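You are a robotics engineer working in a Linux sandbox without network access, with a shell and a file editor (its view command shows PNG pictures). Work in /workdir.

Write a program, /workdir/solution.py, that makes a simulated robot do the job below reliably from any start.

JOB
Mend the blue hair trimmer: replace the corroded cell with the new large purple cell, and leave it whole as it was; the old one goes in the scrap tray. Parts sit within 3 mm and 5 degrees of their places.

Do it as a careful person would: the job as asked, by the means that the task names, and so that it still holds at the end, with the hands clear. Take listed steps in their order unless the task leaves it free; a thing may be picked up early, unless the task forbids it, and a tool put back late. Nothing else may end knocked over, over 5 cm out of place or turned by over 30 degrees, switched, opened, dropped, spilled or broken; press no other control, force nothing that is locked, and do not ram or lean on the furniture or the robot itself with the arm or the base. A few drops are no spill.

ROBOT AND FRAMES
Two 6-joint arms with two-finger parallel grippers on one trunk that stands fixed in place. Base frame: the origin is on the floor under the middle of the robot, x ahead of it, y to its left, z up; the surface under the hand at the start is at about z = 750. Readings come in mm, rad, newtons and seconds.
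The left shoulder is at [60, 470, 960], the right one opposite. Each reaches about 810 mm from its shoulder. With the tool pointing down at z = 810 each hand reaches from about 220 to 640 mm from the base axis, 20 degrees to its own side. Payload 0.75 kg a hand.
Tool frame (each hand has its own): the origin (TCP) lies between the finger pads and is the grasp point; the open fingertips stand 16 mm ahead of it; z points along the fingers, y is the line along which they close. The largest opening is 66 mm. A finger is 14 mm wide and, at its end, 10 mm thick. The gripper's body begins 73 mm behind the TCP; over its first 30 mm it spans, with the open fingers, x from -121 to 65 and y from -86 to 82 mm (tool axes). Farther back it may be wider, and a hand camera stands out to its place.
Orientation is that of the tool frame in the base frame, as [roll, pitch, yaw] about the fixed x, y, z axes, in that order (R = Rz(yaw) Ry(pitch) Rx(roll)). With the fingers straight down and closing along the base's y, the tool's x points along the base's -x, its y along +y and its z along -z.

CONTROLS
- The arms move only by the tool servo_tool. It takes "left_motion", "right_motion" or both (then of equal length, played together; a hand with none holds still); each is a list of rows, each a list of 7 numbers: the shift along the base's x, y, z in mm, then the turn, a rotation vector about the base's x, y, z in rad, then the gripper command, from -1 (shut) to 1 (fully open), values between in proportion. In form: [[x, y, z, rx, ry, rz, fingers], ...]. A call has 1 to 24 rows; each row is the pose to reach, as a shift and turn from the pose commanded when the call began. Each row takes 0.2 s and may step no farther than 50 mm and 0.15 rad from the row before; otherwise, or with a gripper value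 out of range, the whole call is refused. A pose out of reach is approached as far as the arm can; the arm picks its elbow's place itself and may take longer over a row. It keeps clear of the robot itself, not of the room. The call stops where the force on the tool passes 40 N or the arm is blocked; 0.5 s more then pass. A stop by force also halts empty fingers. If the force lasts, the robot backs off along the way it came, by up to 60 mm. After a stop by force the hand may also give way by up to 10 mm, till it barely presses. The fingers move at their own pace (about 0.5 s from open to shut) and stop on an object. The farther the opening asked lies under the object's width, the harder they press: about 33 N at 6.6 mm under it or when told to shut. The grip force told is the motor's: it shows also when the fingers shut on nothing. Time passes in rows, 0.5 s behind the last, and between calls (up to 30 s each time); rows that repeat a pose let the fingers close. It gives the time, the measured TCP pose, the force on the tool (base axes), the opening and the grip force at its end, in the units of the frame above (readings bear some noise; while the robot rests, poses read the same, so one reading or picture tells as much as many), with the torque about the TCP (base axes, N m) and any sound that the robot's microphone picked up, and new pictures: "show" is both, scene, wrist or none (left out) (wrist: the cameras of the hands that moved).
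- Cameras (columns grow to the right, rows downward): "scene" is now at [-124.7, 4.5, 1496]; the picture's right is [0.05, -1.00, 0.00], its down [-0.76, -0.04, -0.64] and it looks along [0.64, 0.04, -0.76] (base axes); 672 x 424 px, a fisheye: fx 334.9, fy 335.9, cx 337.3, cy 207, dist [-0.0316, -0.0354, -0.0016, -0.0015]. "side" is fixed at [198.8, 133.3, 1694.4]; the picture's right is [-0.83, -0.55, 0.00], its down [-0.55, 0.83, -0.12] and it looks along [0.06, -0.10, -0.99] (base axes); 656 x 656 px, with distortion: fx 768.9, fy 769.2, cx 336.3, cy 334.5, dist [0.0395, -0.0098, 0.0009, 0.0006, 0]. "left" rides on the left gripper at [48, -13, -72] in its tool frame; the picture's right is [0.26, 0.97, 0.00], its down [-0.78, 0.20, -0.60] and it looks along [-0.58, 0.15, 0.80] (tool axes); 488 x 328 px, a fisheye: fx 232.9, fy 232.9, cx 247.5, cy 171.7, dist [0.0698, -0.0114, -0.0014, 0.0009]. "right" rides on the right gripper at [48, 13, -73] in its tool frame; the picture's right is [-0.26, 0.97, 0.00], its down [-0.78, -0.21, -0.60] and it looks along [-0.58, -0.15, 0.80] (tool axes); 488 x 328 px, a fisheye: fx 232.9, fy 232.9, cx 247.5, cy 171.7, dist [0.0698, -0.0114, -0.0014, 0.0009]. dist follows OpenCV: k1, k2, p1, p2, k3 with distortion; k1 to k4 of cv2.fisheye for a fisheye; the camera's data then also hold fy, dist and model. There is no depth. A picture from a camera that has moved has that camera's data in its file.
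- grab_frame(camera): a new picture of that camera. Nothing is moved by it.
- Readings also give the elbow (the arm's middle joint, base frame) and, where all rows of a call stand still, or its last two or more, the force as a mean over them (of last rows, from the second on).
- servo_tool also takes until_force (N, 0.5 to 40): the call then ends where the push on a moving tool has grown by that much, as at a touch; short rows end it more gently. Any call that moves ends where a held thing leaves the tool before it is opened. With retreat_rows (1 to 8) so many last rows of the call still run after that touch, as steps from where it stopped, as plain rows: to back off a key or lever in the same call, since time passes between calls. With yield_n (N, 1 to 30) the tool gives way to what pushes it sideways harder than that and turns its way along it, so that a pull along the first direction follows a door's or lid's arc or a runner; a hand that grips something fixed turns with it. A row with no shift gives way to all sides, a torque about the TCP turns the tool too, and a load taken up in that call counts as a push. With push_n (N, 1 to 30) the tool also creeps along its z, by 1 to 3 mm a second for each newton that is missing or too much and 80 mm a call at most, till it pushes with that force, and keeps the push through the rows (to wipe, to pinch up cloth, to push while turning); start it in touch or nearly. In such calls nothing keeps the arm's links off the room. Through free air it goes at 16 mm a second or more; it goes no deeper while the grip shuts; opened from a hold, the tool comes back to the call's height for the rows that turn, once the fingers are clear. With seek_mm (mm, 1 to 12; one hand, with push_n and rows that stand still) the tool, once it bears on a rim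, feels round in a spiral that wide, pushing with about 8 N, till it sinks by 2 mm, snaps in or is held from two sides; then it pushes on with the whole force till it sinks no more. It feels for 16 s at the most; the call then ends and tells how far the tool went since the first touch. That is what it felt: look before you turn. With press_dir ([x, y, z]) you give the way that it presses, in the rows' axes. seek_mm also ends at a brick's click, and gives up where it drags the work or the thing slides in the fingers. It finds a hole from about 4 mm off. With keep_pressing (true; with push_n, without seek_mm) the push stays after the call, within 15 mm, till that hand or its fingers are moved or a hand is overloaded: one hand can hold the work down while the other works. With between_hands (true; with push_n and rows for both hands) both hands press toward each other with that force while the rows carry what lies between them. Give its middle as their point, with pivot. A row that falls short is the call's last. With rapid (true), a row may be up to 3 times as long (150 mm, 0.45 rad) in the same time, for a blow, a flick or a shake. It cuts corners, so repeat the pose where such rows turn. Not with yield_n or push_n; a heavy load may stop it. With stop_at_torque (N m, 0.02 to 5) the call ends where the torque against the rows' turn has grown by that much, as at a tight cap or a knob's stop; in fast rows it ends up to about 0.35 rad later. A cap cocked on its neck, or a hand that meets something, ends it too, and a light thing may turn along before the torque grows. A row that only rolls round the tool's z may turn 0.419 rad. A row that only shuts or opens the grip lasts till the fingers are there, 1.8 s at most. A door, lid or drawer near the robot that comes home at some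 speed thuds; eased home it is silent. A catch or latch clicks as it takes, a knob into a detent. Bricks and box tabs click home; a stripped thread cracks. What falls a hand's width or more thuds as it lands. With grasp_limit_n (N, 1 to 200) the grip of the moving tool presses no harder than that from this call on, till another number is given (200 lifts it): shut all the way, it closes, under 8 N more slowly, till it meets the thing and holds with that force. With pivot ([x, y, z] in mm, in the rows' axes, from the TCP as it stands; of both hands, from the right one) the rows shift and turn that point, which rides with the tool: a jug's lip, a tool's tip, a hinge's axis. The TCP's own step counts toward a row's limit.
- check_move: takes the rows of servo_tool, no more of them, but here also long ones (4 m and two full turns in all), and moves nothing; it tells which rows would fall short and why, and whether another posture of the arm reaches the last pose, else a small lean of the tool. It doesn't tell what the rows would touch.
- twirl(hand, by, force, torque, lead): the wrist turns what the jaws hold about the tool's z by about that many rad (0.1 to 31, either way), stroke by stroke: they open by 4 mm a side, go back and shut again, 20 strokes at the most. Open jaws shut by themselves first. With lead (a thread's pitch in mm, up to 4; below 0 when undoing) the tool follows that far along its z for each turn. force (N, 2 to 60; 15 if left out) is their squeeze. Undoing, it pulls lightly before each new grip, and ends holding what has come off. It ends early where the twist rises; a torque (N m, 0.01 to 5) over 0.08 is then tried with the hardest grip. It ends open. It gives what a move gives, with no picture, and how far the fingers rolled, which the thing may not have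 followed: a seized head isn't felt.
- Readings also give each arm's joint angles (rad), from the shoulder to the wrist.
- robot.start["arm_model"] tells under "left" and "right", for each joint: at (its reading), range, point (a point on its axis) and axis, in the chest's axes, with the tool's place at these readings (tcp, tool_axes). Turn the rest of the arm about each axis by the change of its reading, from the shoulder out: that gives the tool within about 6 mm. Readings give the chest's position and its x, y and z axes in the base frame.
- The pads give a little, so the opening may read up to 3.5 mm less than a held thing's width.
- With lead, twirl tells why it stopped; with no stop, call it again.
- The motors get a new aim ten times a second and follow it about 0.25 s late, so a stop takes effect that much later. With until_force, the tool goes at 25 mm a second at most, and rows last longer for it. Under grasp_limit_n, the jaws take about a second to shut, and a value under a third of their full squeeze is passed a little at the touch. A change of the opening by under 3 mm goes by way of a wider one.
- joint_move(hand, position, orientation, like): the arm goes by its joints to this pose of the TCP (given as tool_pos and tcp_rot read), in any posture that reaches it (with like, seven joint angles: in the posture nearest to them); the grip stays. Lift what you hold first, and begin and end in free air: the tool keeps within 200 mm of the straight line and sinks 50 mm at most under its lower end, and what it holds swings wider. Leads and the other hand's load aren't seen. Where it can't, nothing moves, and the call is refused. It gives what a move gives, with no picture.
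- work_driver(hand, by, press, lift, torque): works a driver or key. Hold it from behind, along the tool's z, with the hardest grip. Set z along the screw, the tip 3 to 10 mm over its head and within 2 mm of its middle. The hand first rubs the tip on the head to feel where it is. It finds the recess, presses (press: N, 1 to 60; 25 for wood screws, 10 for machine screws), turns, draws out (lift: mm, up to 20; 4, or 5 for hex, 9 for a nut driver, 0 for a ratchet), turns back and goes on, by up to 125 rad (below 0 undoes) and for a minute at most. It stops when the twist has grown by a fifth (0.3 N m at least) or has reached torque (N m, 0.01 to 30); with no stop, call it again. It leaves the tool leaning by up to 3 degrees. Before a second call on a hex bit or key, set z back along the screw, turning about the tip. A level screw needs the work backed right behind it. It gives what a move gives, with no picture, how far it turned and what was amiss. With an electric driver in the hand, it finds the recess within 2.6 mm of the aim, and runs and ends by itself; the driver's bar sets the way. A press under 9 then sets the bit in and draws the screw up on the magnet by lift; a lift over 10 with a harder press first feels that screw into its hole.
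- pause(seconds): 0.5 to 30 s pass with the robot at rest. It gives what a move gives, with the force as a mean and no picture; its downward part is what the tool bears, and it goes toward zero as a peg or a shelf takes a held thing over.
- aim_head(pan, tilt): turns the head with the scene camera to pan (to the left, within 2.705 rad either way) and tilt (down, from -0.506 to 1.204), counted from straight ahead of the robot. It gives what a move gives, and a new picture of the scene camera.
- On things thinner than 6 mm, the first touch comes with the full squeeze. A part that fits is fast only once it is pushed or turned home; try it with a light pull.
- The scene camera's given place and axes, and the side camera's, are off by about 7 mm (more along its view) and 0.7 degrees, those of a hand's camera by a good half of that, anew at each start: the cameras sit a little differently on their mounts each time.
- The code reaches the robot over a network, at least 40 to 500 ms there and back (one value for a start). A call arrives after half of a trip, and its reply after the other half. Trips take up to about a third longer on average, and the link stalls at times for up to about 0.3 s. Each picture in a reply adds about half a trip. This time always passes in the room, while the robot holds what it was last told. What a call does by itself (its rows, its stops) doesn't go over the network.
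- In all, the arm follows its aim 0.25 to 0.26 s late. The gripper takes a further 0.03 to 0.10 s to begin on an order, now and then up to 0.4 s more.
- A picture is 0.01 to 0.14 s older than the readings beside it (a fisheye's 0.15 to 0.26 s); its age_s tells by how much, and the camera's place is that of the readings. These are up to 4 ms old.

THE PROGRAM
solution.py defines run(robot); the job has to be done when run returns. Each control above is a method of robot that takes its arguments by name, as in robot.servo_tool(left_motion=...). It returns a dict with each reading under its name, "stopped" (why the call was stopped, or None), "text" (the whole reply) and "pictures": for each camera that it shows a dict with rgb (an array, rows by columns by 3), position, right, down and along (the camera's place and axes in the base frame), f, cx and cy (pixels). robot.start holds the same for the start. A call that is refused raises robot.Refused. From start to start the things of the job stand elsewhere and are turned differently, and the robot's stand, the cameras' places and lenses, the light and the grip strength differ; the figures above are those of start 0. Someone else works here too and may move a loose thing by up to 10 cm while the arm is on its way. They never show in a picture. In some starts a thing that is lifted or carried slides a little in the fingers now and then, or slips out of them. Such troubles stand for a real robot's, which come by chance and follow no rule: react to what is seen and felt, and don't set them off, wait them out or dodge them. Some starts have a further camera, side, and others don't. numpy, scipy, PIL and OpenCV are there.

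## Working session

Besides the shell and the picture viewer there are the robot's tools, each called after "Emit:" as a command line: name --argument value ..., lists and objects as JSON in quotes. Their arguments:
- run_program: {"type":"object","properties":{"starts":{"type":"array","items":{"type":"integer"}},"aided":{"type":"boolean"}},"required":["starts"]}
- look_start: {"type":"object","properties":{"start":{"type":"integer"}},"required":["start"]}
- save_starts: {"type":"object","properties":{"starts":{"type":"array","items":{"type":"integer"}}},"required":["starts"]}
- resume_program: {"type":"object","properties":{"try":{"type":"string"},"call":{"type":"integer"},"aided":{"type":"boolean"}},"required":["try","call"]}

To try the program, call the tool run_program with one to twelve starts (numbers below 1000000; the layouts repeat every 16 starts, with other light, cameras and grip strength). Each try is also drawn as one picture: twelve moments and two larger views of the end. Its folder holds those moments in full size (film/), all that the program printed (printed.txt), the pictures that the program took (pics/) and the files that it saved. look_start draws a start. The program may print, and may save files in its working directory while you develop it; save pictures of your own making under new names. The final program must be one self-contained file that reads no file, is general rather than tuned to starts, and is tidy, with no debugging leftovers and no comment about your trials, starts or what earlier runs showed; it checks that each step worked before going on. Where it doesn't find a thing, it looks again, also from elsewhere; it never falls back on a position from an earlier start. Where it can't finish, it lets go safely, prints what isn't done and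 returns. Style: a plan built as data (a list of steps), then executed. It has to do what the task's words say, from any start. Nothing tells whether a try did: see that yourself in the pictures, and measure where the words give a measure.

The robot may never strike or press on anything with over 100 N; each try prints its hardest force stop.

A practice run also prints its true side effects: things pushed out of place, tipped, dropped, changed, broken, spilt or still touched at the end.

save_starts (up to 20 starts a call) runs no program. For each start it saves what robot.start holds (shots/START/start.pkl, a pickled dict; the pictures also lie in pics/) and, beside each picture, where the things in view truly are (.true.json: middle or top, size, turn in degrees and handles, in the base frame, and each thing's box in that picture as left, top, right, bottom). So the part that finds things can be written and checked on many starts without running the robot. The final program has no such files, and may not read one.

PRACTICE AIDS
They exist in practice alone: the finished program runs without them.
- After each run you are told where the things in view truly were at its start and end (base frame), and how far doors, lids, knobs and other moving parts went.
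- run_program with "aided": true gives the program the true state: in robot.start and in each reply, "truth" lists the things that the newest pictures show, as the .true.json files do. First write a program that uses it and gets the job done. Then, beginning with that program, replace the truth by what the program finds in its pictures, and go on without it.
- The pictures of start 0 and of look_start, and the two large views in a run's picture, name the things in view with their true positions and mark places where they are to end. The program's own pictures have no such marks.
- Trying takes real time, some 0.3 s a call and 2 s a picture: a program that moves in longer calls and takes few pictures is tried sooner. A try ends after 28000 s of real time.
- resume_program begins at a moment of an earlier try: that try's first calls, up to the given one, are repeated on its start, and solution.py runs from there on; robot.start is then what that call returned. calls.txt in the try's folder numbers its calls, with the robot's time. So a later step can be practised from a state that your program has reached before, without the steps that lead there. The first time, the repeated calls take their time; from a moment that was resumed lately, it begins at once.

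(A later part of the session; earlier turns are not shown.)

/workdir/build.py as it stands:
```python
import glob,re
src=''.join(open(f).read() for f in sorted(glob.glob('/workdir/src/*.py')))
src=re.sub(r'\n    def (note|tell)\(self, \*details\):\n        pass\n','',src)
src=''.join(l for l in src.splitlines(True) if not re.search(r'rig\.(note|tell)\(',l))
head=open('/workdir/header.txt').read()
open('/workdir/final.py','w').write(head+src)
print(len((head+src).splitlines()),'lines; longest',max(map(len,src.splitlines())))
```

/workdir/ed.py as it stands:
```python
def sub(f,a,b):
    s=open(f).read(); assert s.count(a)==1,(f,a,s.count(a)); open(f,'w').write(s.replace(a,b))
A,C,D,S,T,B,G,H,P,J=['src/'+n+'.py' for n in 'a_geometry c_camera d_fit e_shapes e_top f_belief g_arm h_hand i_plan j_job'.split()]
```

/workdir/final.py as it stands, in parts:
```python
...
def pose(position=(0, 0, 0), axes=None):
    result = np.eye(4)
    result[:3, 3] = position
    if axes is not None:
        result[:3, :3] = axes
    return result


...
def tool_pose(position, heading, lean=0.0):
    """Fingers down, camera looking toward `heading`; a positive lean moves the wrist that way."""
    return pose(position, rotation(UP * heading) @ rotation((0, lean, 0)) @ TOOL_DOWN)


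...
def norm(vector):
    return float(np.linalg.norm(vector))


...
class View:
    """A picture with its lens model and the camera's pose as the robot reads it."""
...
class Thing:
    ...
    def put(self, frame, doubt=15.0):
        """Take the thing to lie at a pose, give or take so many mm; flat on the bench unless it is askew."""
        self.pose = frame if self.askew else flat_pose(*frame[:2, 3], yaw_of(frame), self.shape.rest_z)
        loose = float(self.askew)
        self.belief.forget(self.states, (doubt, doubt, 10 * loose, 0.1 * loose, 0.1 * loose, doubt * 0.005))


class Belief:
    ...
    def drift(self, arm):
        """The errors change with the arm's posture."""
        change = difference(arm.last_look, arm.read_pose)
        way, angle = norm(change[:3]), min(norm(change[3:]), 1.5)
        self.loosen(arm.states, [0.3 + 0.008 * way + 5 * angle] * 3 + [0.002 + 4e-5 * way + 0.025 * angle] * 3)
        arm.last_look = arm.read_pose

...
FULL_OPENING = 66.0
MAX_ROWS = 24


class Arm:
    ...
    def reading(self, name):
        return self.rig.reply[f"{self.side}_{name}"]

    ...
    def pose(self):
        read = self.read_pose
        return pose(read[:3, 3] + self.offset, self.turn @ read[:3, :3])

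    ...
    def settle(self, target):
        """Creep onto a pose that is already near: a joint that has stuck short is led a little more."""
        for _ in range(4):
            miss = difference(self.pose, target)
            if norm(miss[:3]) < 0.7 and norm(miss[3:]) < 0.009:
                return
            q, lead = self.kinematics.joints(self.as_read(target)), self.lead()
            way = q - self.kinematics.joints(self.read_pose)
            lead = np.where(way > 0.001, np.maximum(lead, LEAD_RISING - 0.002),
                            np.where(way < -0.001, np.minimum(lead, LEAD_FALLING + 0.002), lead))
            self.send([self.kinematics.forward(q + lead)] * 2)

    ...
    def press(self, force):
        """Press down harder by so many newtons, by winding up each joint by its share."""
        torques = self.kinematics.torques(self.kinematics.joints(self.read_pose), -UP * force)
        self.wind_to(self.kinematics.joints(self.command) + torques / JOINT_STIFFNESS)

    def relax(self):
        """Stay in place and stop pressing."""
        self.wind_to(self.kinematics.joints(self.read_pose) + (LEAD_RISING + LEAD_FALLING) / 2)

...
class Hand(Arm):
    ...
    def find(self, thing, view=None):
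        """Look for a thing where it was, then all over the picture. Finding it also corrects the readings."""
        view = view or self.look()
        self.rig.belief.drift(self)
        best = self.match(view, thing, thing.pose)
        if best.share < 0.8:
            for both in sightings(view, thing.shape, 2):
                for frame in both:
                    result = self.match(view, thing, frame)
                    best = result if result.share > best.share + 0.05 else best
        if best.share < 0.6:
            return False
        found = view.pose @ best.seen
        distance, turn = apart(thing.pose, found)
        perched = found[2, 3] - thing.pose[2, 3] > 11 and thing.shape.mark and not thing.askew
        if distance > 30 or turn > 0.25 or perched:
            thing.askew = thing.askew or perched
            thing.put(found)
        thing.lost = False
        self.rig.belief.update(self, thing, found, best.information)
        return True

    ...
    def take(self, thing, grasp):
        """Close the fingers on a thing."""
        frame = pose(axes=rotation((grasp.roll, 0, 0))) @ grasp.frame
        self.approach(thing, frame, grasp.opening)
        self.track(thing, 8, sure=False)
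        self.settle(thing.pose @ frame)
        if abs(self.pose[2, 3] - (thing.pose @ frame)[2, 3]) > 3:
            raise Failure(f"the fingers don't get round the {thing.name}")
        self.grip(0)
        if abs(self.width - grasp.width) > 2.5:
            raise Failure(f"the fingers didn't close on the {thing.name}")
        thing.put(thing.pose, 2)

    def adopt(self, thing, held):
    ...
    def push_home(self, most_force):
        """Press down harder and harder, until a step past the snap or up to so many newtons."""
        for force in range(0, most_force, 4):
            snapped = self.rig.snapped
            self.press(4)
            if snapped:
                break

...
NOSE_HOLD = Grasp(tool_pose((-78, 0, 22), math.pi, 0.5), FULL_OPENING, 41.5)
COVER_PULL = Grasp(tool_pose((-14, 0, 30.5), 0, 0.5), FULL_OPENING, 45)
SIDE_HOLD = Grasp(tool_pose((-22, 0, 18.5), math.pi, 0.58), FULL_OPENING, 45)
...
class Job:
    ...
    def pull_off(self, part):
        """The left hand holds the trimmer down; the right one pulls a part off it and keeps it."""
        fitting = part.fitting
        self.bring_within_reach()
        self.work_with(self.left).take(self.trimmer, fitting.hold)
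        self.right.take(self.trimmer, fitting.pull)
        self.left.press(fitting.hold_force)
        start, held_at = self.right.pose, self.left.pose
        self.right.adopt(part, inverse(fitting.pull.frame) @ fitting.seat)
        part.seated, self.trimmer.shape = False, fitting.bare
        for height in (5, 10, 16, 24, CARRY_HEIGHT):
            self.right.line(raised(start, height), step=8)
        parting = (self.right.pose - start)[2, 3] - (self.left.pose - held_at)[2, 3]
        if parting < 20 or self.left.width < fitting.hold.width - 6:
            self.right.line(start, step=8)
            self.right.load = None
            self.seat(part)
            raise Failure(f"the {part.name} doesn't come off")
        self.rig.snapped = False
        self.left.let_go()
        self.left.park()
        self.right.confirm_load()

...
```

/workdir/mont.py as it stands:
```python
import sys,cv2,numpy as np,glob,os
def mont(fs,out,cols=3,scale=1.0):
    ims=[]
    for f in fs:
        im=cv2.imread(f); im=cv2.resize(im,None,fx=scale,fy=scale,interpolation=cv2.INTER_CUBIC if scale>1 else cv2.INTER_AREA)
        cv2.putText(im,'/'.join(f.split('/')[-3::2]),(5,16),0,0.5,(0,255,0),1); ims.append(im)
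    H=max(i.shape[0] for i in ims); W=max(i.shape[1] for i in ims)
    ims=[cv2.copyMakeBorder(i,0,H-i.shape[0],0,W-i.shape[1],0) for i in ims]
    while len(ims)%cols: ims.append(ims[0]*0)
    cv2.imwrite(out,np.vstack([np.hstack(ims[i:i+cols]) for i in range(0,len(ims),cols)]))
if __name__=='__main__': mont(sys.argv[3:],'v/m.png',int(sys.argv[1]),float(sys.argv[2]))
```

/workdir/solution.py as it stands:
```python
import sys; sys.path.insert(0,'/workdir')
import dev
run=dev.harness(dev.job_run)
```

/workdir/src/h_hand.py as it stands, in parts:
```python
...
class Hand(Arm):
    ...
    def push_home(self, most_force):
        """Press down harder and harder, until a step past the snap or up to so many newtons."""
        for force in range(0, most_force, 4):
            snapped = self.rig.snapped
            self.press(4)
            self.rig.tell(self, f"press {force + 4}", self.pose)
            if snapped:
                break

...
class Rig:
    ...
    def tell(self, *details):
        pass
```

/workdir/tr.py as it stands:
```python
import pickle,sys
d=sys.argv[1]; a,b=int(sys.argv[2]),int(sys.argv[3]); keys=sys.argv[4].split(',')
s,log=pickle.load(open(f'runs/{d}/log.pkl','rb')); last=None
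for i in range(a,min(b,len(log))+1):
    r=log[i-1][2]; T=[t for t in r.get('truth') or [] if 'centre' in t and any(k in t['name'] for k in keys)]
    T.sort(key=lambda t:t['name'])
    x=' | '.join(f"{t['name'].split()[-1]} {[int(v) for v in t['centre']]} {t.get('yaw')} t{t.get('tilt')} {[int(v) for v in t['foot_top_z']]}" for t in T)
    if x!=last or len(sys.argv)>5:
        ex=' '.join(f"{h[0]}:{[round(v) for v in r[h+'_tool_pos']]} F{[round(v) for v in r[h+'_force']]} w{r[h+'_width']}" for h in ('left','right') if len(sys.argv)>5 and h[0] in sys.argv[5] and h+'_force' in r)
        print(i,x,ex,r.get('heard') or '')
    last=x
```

```bash
cd /workdir && cp -r src bak/src_1130 && cat > t36.py <<'E'
import pickle,glob,numpy as np,collections,sys
R=collections.defaultdict(list)
for d in sorted(glob.glob('runs/030_*')+glob.glob('runs/027_*')):
    if d.endswith('start8'): continue
    for n in pickle.load(open(d+'/notes.pkl','rb')): R[n['name'],n['held']].append(n['share'])
for k,v in sorted(R.items()): print(k,len(v),np.round(np.percentile(v,[0,2,10,25,50,90]),2))
E
python t36.py; grep -A6 "left the tool; the commanded pose is now the measured one'" runs/030_start9/out.txt runs/027_start13/out.txt | cut -c1-210; grep -B3 "left the tool; the commanded pose is now the measured one'" runs/030_start9/out.txt runs/027_start13/out.txt | cut -c1-210; python tr.py 030_start9 60 175 cover,shell | tail -8
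```

```text
('closed', False) 251 [0.64 0.8  0.85 0.89 0.94 1.  ]
('closed', True) 48 [0.79 0.82 0.87 0.91 0.95 1.  ]
('corroded', False) 16 [0.73 0.75 0.77 0.8  0.83 0.86]
('corroded', True) 32 [0.36 0.41 0.7  0.72 0.79 0.87]
('cover', False) 65 [0.81 0.87 0.96 0.98 1.   1.  ]
('cover', True) 62 [0.86 0.87 0.91 0.93 0.96 1.  ]
('empty', False) 39 [0.37 0.44 0.69 0.81 0.89 0.97]
('loaded', False) 149 [0.53 0.64 0.69 0.74 0.8  0.9 ]
('new', False) 49 [0.69 0.75 0.85 0.92 0.96 1.  ]
('new', True) 39 [0.78 0.8  0.86 0.89 0.94 0.99]
('scrap', False) 16 [0.92 0.93 0.94 0.96 0.98 1.  ]
runs/030_start9/out.txt:[261] !! t=365.5 ['stopped in row 6 (right hand): the held thing left the tool; the commanded pose is now the measured one']
runs/030_start9/out.txt-Trouble: stopped in row 6 (right hand): the held thing left the tool; the commanded pose is now the measured one
runs/030_start9/out.txt-[269] see r closed 0.97/162 at [379.5 -39.  750.5] -99.2 d=[ 1.  -2.1 -5.5] [0.4 0.3 1.8] err=[-3.3  6.4 -5.3] [-2.6 -6.   6.1]
runs/030_start9/out.txt-[269] plan r cost 0.0 grasp [12.6  0.  19.5] axis [-2.5  0.  -9.7] roll 0.0 goal [385.8 -59.9 750. ] -172
runs/030_start9/out.txt-[271] see r closed 1.00/133 at [377.7 -38.4 749.8] -99.4 d=[-0.2 -1.9 -0.8] [-0.4 -0.4 -0.2] err=[-3.2  6.4 -5.2] [-2.6 -6.   6.1]
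runs/030_start9/out.txt-[273] see r closed 0.99/181 at [380.2 -39.7 750.5] -100.1 d=[0.8 1.2 0. ] [ 0.2 -0.4 -0.5] err=[-2.4  6.1 -5. ] [-2.6 -6.1  5.8]
runs/030_start9/out.txt-[280] see r closed 0.99/215 at [380.5 -39.5 750.7] -100.4 d=[0.4 0.7 0.2] [ 0.4 -0.1 -0.6] err=[-2.9  6.8 -5. ] [-2.8 -6.4  5.9]
--
runs/027_start13/out.txt:[53] !! t=94.6 ['stopped in row 5 (right hand): the held thing left the tool; the commanded pose is now the measured one']
runs/027_start13/out.txt-Trouble: stopped in row 5 (right hand): the held thing left the tool; the commanded pose is now the measured one
runs/027_start13/out.txt-[62] see r cover 1.00/138 at [ 504.1 -117.7  738.9] -96.5 d=[-4.4 -6.7 -7.4] [  1.5   0.3 -11.7] err=[ 0.2  2.5 -3.4] [ 0.1 -3.3  3. ]
runs/027_start13/out.txt-STEP scrap_old_cell log 62 t 113.6
runs/027_start13/out.txt-[66] see l loaded 0.67/202 at [390.6 -23.5 751.9] -86.3 d=[2.4 0.4 1.9] [ 3.2  1.3 -2. ] err=[-2.4 -4.8  1.5] [ 3.2  0.1 -0.8]
runs/027_start13/out.txt-[68] see l loaded 0.76/339 at [388.9 -23.4 751.5] -85.1 d=[ 1.2 -1.2  1.5] [ 0.1  1.8 -0.3] err=[-3.6 -3.   0.1] [3.1 0.5 0.4]
runs/027_start13/out.txt-[75] see l loaded 0.70/339 at [389.8 -22.6 750.5] -85.0 d=[ 0.2 -0.1  0.5] [-0.3  1.1 -0.1] err=[-2.6 -1.4 -1.5] [2.2 0.7 0.4]
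runs/030_start9/out.txt-[255] see r closed 0.97/210 at [380.9 -40.1 750.4] -101.1 d=[0.1 0.7 0.4] [ 0.5 -0.2 -0.4] err=[-2.8  6.2 -5. ] [-2.7 -6.   5.9]
runs/030_start9/out.txt-[259] at grasp r t=361.9 e=[-1.2  0.2  0.6] [ 0.1  0.2 -0. ] F=[-4.   2.8 -1.5] w=66.1 m=0.47
runs/030_start9/out.txt-[260] gripped r t=363.3 e=[-1.  -0.1  0.6] [ 0.1  0.2 -0. ] F=[-3.   1.9  1. ] w=45.1 m=0.47
runs/030_start9/out.txt:[261] !! t=365.5 ['stopped in row 6 (right hand): the held thing left the tool; the commanded pose is now the measured one']
--
runs/027_start13/out.txt-[50] held r cover 0.91/158 d=[0.3 0.1 0.1] [-0.1 -0.3  0.5] w=44.9
runs/027_start13/out.txt-[50] plan r cost 1.7 grasp [-14.1   0.   30.4] axis [-4.8  0.1 -8.7] roll 0.0 goal [ 510.  -121.1  740.3] -84
runs/027_start13/out.txt-[52] held r cover 0.94/161 d=[-0.1 -0.2 -0.1] [-0.4  0.1  0.1] w=44.9
runs/027_start13/out.txt:[53] !! t=94.6 ['stopped in row 5 (right hand): the held thing left the tool; the commanded pose is now the measured one']
118 cover [486, -54, 760] -101.0 t0 [750, 769] | shell [381, -44, 767] -100.0 t0 [753, 781]  
122 cover [486, -54, 760] -101.0 t0 [750, 769] | shell [381, -44, 768] -100.0 t0 [753, 782]  
123 cover [486, -54, 760] -101.0 t0 [750, 769] | shell [381, -44, 768] -100.0 t0 [754, 782]  
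125 cover [486, -54, 760] -101.0 t0 [750, 769] | shell [381, -44, 767] -100.0 t2 [750, 785]  
129 cover [486, -54, 760] -101.0 t0 [750, 769] | shell [378, -40, 765] -102.0 t2 [750, 779]  
130 cover [486, -54, 760] -101.0 t0 [750, 769] | shell [377, -40, 765] -102.0 t2 [750, 780]  
131 cover [486, -54, 760] -101.0 t0 [750, 769] | shell [377, -40, 765] -103.0 t3 [750, 780]  pop
136 cover [486, -54, 760] -101.0 t0 [750, 769] | shell [377, -40, 764] -102.0 t0 [750, 778]  
```

```bash
cd /workdir && cat > /tmp/e1.py <<'E'
from ed import *
sub(P,"tool_pose((-14, 0, 30.5), 0, 0.5)","tool_pose((-14, 0, 32.5), 0, 0.5)")
sub(J,"""        self.right.take(self.trimmer, fitting.pull)
        self.left.press(fitting.hold_force)
""","""        self.left.press(fitting.hold_force)
        self.right.take(self.trimmer, fitting.pull)
""")
sub(H,"        thing.put(thing.pose, 2)\n","        thing.put(thing.pose, 4)\n")
sub(B,"[0.3 + 0.008 * way + 5 * angle]","[0.6 + 0.008 * way + 5 * angle]")
sub(G,"""            if norm(miss[:3]) < 0.7 and norm(miss[3:]) < 0.009:
                return
""","""            if norm(miss[:3]) < 0.7 and norm(miss[3:]) < 0.009:
                return
            if miss[2] < -1 and self.reading("force")[2] > BEARING_FORCE:
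                return self.relax()
""")
sub(G,"MAX_ROWS = 24\n","MAX_ROWS = 24\nBEARING_FORCE = 14.0  # an upward force beyond what the joints' friction shows\n")
sub(H,"""        perched = found[2, 3] - thing.pose[2, 3] > 11 and thing.shape.mark and not thing.askew
        if distance > 30 or turn > 0.25 or perched:
            thing.askew = thing.askew or perched
            thing.put(found)
""","""        if distance > 30 or turn > 0.25:
            thing.put(found)
""")
sub(H,"for force in range(0, most_force, 4):","for _ in range(most_force // 4):")
sub(H,"""            self.rig.tell(self, f"press {force + 4}", self.pose)
""","""            self.rig.tell(self, "press", self.pose)
""")
E
PYTHONPATH=/workdir python /tmp/e1.py && python build.py && cp final.py solution.py && python -c "import solution" && grep -n "F=" runs/030_start1/out.txt | grep "at grasp" | head -30
```

```text
1517 lines; longest 119
8:[21] at grasp l t=32.5 e=[-0.4 -0.2 -0.8] [-0.  -0.1  0.3] F=[-3.9 -5.4 -3.7] w=65.9 m=0.33
21:[52] at grasp l t=74.1 e=[ 1.2 -0.9 -0.2] [-0.2 -0.  -0. ] F=[-0.7 -1.8 -2.7] w=66.2 m=0.28
26:[66] at grasp r t=95.3 e=[ 0.8 -0.4 -0.8] [0.2 0.2 0. ] F=[-6.4  2.5 -2.8] w=65.9 m=0.31
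38:[100] at grasp l t=153.4 e=[ 1.7 -0.6 -0.1] [-0.1 -0.2  0.1] F=[-0.6 -0.4 -1.9] w=65.5 m=0.28
43:[116] at grasp r t=176.9 e=[ 0.2 -0.   0.6] [-0.2 -0.   0.1] F=[-7.   2.9 -3.6] w=66.0 m=0.31
64:[157] at grasp l t=258.9 e=[ 0.1 -0.4 -0.5] [-0.1 -0.2 -0.1] F=[-1.8 -4.3 -0.9] w=66.0 m=0.22
69:[172] at grasp r t=293.1 e=[-0.3  0.7 -0.1] [ 0.1  0.4 -0.2] F=[-6.4  2.9 -1.3] w=19.0 m=0.23
92:[220] at grasp l t=370.8 e=[-0.4 -0.9 -1.3] [-0.2  0.2  0.1] F=[ 0.7 -0.9  1.4] w=32.0 m=0.30
111:[263] at grasp r t=436.6 e=[-0.5 -0.7 -0.4] [0.  0.  0.3] F=[-0.9  0.7 -0.1] w=65.9 m=0.30
136:[327] at grasp l t=538.4 e=[ 0.2  0.4 -1.1] [ 0.  -0.   0.2] F=[-0.2 -0.6 -2.8] w=66.0 m=0.20
```

Emit:
run_program --starts '[33,47]'

```text
start 33: the program ran to its end; ended at 454 s after 320 calls; force stops 0; side effects: none; picture: runs/031_start33/film.png
truly, at the start (base frame, mm): large trimmer shell middle [475.0, 71.0, 764.0], turned -90.0 degrees; large purple cell middle [374.0, 96.0, 759.0], turned 171.0 degrees; blue trimmer cover middle [475.0, 54.0, 769.0], turned -90.0 degrees; scrap tray top [380.0, -185.0, 754.0], turned -90.0 degrees; new parts tray middle [375.0, 220.0, 756.0], turned -90.0 degrees; scrap tray middle [380.0, -185.0, 762.0], turned -90.0 degrees; cell charger plug middle [625.0, 327.0, 806.0], turned 0.0 degrees; cell charger cord middle [634.0, 235.0, 757.0]; flux brush middle [568.0, -253.0, 754.0], turned -92.0 degrees; battery cell middle [605.0, -80.0, 759.0], turned 180.0 degrees; battery cell middle [605.0, -38.0, 759.0], turned 180.0 degrees; spare cell tray middle [605.0, -40.0, 754.0], turned 90.0 degrees; battery cell middle [605.0, 4.0, 759.0], turned 180.0 degrees; brass wool pot middle [634.0, -168.0, 766.0], turned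 90.0 degrees; cell charger middle [670.0, 90.0, 768.0], turned -90.0 degrees; flux tin lid middle [634.0, -248.0, 768.0], turned 90.0 degrees
truly, at the end (base frame, mm): large trimmer shell middle [479.0, 69.0, 764.0], turned -92.0 degrees; large purple cell middle [477.0, 17.0, 763.0], turned -93.0 degrees; blue trimmer cover middle [478.0, 52.0, 769.0], turned -92.0 degrees; corroded cell middle [382.0, -183.0, 763.0], turned 90.0 degrees; scrap tray top [380.0, -185.0, 754.0], turned -90.0 degrees; new parts tray middle [375.0, 220.0, 756.0], turned -90.0 degrees; scrap tray middle [380.0, -185.0, 762.0], turned -90.0 degrees; stubby screwdriver middle [568.0, -410.0, 766.0], turned 95.0 degrees; contact cleaner nozzle middle [634.0, -516.0, 964.0], slid to -0.0 (shut 0.0, open 3.0); flux brush middle [568.0, -253.0, 754.0], turned -92.0 degrees; contact cleaner can middle [634.0, -508.0, 853.0], turned 90.0 degrees; cell charger plug middle [625.0, 327.0, 806.0], turned 0.0 degrees; clear tape roll middle [632.0, -448.0, 762.0], turned 90.0 degrees; computer mouse middle [635.0, -350.0, 772.0], turned 174.0 degrees; flux tin lid middle [634.0, -248.0, 768.0], turned 90.0 degrees; flux tin middle [634.0, -248.0, 761.0], turned 90.0 degrees
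truly, parts that move: contact cleaner nozzle slides from 0 (shut) to 3 (open) mm: -0 at the start, -0 to -0 on the way, -0 at the end; charger button slides from 0 (shut) to 1 (open) mm: -0 at the start, -0 to -0 on the way, -0 at the end; cell charger spring contact slides from -1 (shut) to 2 (open) mm: -0.6 at the start, -0.6 to -0.6 on the way, -0.6 at the end; soldering iron button slides from 0 (shut) to 1 (open) mm: -0 at the start, -0 to -0 on the way, -0 at the end
Trouble: the fingers don't get round the trimmer
Done: the trimmer has its new cell and is closed; the corroded cell is in the scrap tray.

start 47: the program ran to its end; ended at 2009 s after 632 calls; force stops 0; side effects: spray tipped; spray was pushed out of place; picture: runs/031_start47/film.png
truly, at the start (base frame, mm): large trimmer shell middle [400.0, 100.0, 764.0], turned -38.0 degrees; large purple cell middle [281.0, 388.0, 759.0], turned 149.0 degrees; blue trimmer cover middle [414.0, 89.0, 769.0], turned -38.0 degrees; scrap tray top [308.0, -48.0, 754.0], turned -179.0 degrees; scrap tray middle [308.0, -48.0, 762.0], turned -179.0 degrees; battery cell middle [555.0, -30.0, 759.0], turned 180.0 degrees; battery cell middle [555.0, 12.0, 759.0], turned 180.0 degrees; cell charger plug middle [575.0, 377.0, 806.0], turned 0.0 degrees; spare cell tray middle [555.0, 10.0, 754.0], turned 90.0 degrees; battery cell middle [555.0, 54.0, 759.0], turned 180.0 degrees; flux brush middle [518.0, -203.0, 754.0], turned -92.0 degrees; brass wool pot middle [584.0, -118.0, 766.0], turned 90.0 degrees; new parts tray middle [325.0, 270.0, 756.0], turned -90.0 degrees; flux tin lid middle [584.0, -198.0, 768.0], turned 90.0 degrees; cell charger cord middle [584.0, 285.0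, 757.0]; flux tin middle [584.0, -198.0, 761.0], turned 90.0 degrees
truly, at the end (base frame, mm): large trimmer shell middle [419.0, 15.0, 764.0], turned -76.0 degrees; large trimmer motor middle [411.0, 46.0, 763.0], turned -76.0 degrees; switch board middle [420.0, 12.0, 764.0], turned -76.0 degrees; large purple cell middle [281.0, 388.0, 759.0], turned 149.0 degrees; blue trimmer cover middle [419.0, -32.0, 784.0], turned -76.0 degrees; corroded cell middle [431.0, -36.0, 763.0], turned -76.0 degrees; scrap tray top [308.0, -48.0, 754.0], turned -179.0 degrees; contact cleaner can middle [386.0, -508.0, 778.0], turned -18.0 degrees; new parts tray middle [325.0, 270.0, 756.0], turned -90.0 degrees; contact cleaner nozzle middle [344.0, -611.0, 776.0], slid to -0.0 (shut 0.0, open 3.0); stubby screwdriver middle [518.0, -360.0, 766.0], turned 95.0 degrees; cell charger plug middle [575.0, 377.0, 806.0], turned 0.0 degrees; clear tape roll middle [582.0, -398.0, 762.0], turned 90.0 degrees; stiff cleaning brush middle [507.0, -624.0, 754.0], turned 75.0 degrees; cell charger cord middle [584.0, 285.0, 757.0]; flux brush middle [518.0, -203.0, 754.0], turned -92.0 degrees
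truly, parts that move: charger button slides from 0 (shut) to 1 (open) mm: -0 at the start, -0 to -0 on the way, -0 at the end; contact cleaner nozzle slides from 0 (shut) to 3 (open) mm: -0 at the start, -0 to -0 on the way, -0 at the end; cell charger spring contact slides from -1 (shut) to 2 (open) mm: -0.6 at the start, -0.6 to -0.6 on the way, -0.6 at the end; bit case lid turns from 0 (shut) to 115 (open) degrees: -0 at the start, -0 to -0 on the way, -0 at the end; vise jaw slides from -9 (shut) to 22 (open) mm: -0 at the start, -0 to -0 on the way, -0 at the end; combination pliers handle turns from 0 (shut) to 28 (open) degrees: 0 at the start, 0 to 0 on the way, 0 at the end; right case latch turns from 0 (shut) to 80 (open) degrees: -0 at the start, -0 to -0 on the way, -0 at the end; torch button slides from 0 (shut) to 1 (open) mm: -0 at the start, -0 to -0 on the way, -0 at the end
Trouble: the trimmer lies elsewhere
Trouble: the trimmer lies elsewhere
Trouble: stopped in row 4 (right hand): the held thing left the tool; the commanded pose is now the measured one
Trouble: the cover lies elsewhere
Trouble: the trimmer isn't where it was
Trouble: the trimmer is nowhere to be seen
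Trouble: the trimmer isn't where it was
Trouble: the trimmer isn't where it was
Trouble: the trimmer is nowhere to be seen
Trouble: the trimmer is nowhere to be seen
Trouble: the trimmer isn't where it was
Not done: put the corroded cell in the scrap tray; fit the new cell; put the cover back on; put the trimmer back where it lay; take the hands clear
```

View /workdir/runs/031_start47/film.png

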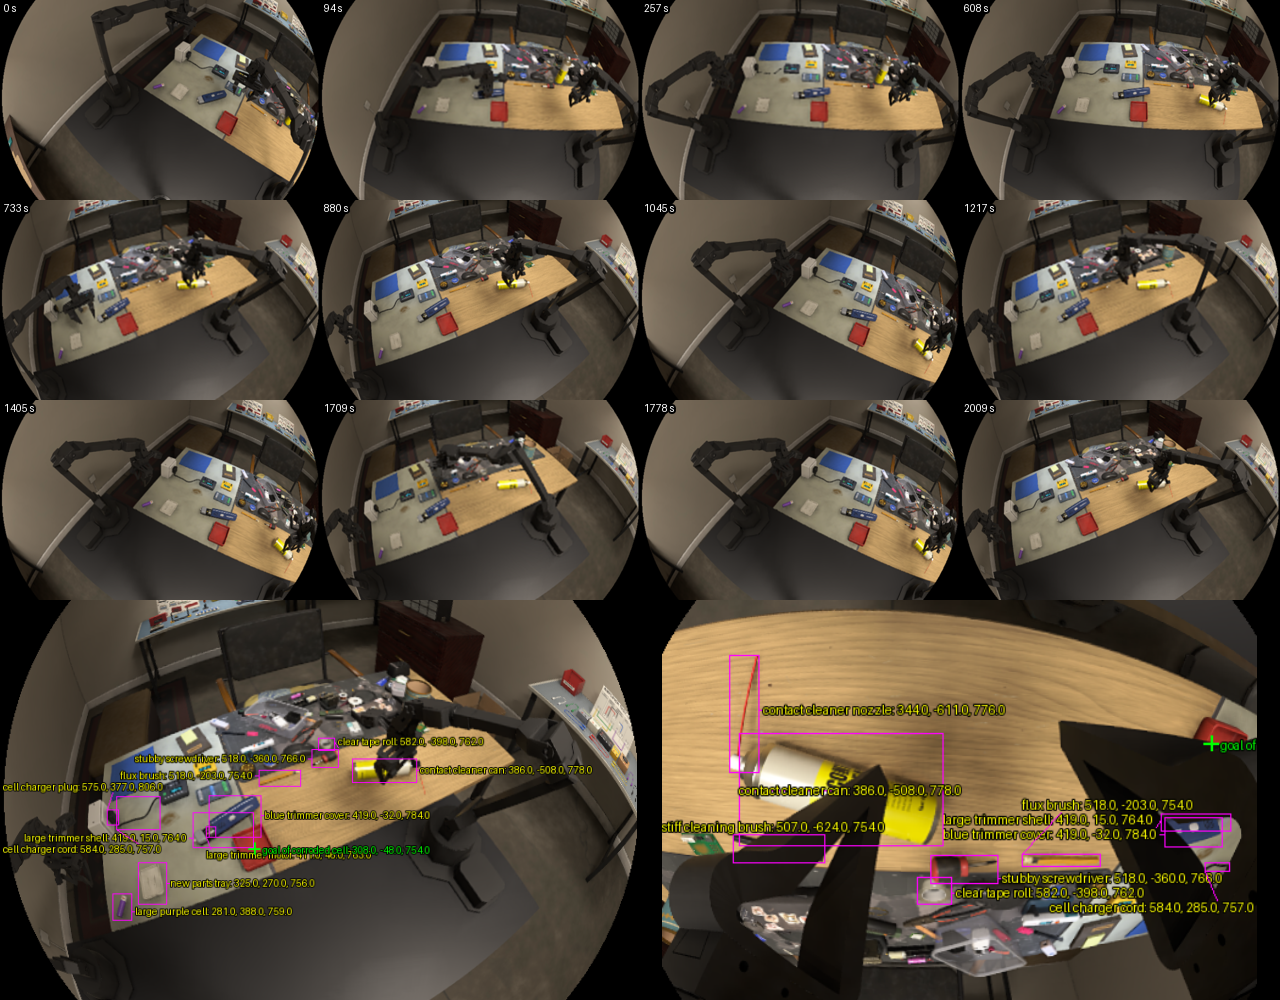

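```bash
cd /workdir && ls runs/031_start47 runs/031_start47/film; head -c 600 runs/031_start47/calls.txt; ls runs/031_start47/pics | grep png | tr '\n' ' ' | cut -c1-1500
```

```text
runs/031_start47:
calls.txt
film
film.png
pics
printed.txt
solution.py

runs/031_start47/film:
00_0s.png
01_94s.png
02_257s.png
03_608s.png
04_733s.png
05_880s.png
06_1045s.png
07_1217s.png
08_1405s.png
09_1709s.png
10_1778s.png
11_2009s.png
1 1.8 s joint_move
2 4.4 s joint_move
3 6.2 s aim_head
4 6.7 s grab_frame
5 11.8 s servo_tool
6 12.2 s grab_frame
7 19.9 s servo_tool
8 21.9 s servo_tool
9 22.4 s grab_frame
10 26.1 s servo_tool
11 31.9 s servo_tool
12 35.0 s servo_tool
13 36.1 s joint_move
14 41.5 s servo_tool
15 41.9 s grab_frame
16 47.5 s servo_tool
17 52.1 s servo_tool
18 53.2 s joint_move
19 58.3 s servo_tool
20 58.6 s grab_frame
21 60.9 s servo_tool
22 61.2 s grab_frame
23 63.5 s servo_tool
24 64.7 s servo_tool
25 66.0 s servo_tool
26 67.3 s servo_tool
27 68.5 s servo_tool
28 70.3 s servo_tool
29 70.7 s grab_frame
30 76.000_left.png 000_right.png 000_scene.png 000_side.png 003_scene.png 004_scene.png 007_left.png 011_left.png 020_left.png 027_left.png 030_left.png 039_left.png 048_left.png 051_left.png 063_left.png 068_left.png 070_left.png 079_left.png 088_right.png 091_right.png 099_right.png 120_right.png 131_right.png 133_right.png 135_right.png 143_right.png 152_left.png 158_left.png 162_scene.png 163_scene.png 166_right.png 169_right.png 171_right.png 175_scene.png 176_scene.png 179_right.png 184_right.png 187_scene.png 188_scene.png 191_right.png 196_right.png 199_right.png 204_left.png 207_left.png 211_left.png 213_left.png 216_left.png 220_left.png 222_left.png 224_left.png 227_left.png 229_left.png 233_right.png 237_left.png 241_right.png 244_right.png 247_right.png 250_right.png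 253_right.png 256_right.png 258_right.png 260_right.png 263_right.png 267_right.png 272_right.png 275_scene.png 276_scene.png 279_right.png 282_right.png 286_right.png 289_scene.png 290_scene.png 293_right.png 297_right.png 299_right.png 303_scene.png 304_scene.png 307_right.png 311_right.png 316_left.png 319_left.png 323_left.png 329_left.png 332_scene.png 333_scene.png 336_right.png 340_right.png 343_scene.png 344_scene.png 347_right.png 351_right.png 355_left.png 359_scene.png 360_scene.png 363_right.png 367_right.png 371_left.png 374_left.png 377_left.png 381_left.png 387_left.png 390_scene.png 391_scene.png 394_right.png 398_right.png 401_right.png 404_scene.png 405_scene.png 408_right.png 412_right.p
```

```bash
cd /workdir && python mont.py 4 0.9 runs/031_start47/pics/{131,133,135,143}_right.png runs/031_start47/pics/{152,158}_left.png runs/031_start47/pics/{166,169,171,179,184,191}_right.png; sed -n 118,135p runs/031_start47/calls.txt | tr '\n' ';'; for n in 166 169 171 179 184 191 196 199 233 241 244 247 250 253 256 258 260 263 267 272 279 282 286; do python -c "
import json;d=json.load(open('runs/031_start47/pics/${n}_right.json'));print($n,[round(x) for x in d['position']],end='; ')"; done; grep -n " 2[4-9][0-9]\.[0-9] s\| 60[0-9]\.[0-9] s" runs/031_start47/calls.txt | sed -n '1p;$p'
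```

```text
118 229.6 s servo_tool;119 231.3 s servo_tool;120 236.0 s servo_tool;121 237.1 s joint_move;122 242.7 s servo_tool;123 243.1 s grab_frame;124 249.8 s servo_tool;125 255.3 s servo_tool;126 256.4 s joint_move;127 262.0 s servo_tool;128 262.4 s grab_frame;129 271.6 s servo_tool;130 272.7 s joint_move;131 274.1 s aim_head;132 274.6 s grab_frame;133 281.1 s servo_tool;134 283.2 s servo_tool;135 283.6 s grab_frame;166 [456, -29, 942]; 169 [632, -563, 943]; 171 [697, -463, 948]; 179 [457, -33, 943]; 184 [207, -616, 948]; 191 [456, -31, 944]; 196 [203, -617, 946]; 199 [513, -643, 945]; 233 [279, -101, 1029]; 241 [278, -323, 1031]; 244 [672, -191, 947]; 247 [652, -510, 947]; 250 [427, -284, 1031]; 253 [461, -36, 942]; 256 [641, -217, 946]; 258 [342, -612, 949]; 260 [397, -144, 1030]; 263 [415, 18, 946]; 267 [344, -672, 948]; 272 [342, -674, 946]; 279 [457, -30, 943]; 282 [508, -674, 944]; 286 [202, -615, 948]; 122:122 242.7 s servo_tool
233:233 608.1 s grab_frame
```

View /workdir/v/m.png

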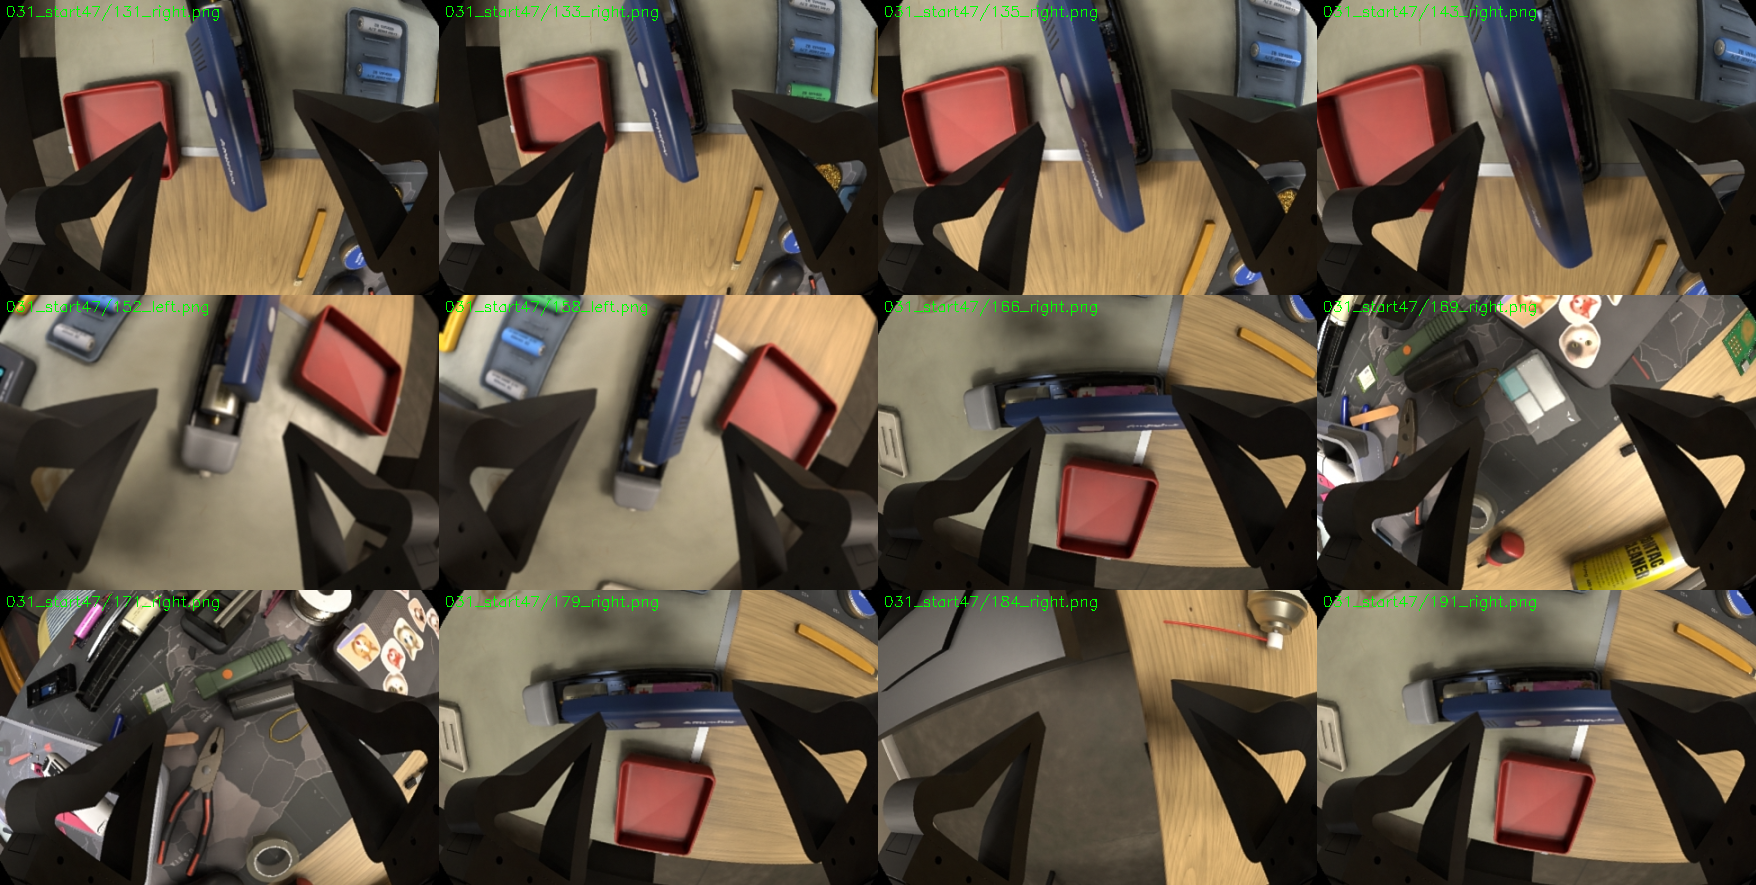

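```bash
cd /workdir && cat > t37.py <<'E'
from dev import *
import json,time
from scipy import optimize
def load_view(path):
    d=json.load(open(path[:-4]+'.json')); d['rgb']=cv2.imread(path)[...,::-1].copy(); return View(d)
if __name__=='__main__':
    fs=[f'runs/031_start47/pics/{n}_right.png' for n in (131,133,135,166)]+[f'runs/031_start47/pics/152_left.png']+[f for f in sorted(glob.glob('runs/030_start8/pics/*_right.png')) if 145<int(f.split('/')[-1][:3])<158][:3]
    ims=[]
    for f in fs:
        v=load_view(f); logs=np.log(v.rgb+8); r=logs[...,2]-logs[...,0]
        im=cv2.applyColorMap(np.uint8(np.clip((r+0.2)/1.2,0,1)*255),cv2.COLORMAP_JET); ims.append(im)
    cv2.imwrite('v/m.png',np.vstack([np.hstack(ims[:4]),np.hstack(ims[4:8])]))
    s,log=pickle.load(open('runs/030_start8/log.pkl','rb')); print([t for t in log[147][2]['truth'] if 'cover' in t['name']])
E
python t37.py
```

```text
Traceback (most recent call last):
  File "/workdir/t37.py", line 12, in <module>
    cv2.imwrite('v/m.png',np.vstack([np.hstack(ims[:4]),np.hstack(ims[4:8])]))
                          ~~~~~~~~~^^^^^^^^^^^^^^^^^^^^^^^^^^^^^^^^^^^^^^^^^^
ValueError: all the input array dimensions except for the concatenation axis must match exactly, but along dimension 1, the array at index 0 has size 1952 and the array at index 1 has size 488
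```

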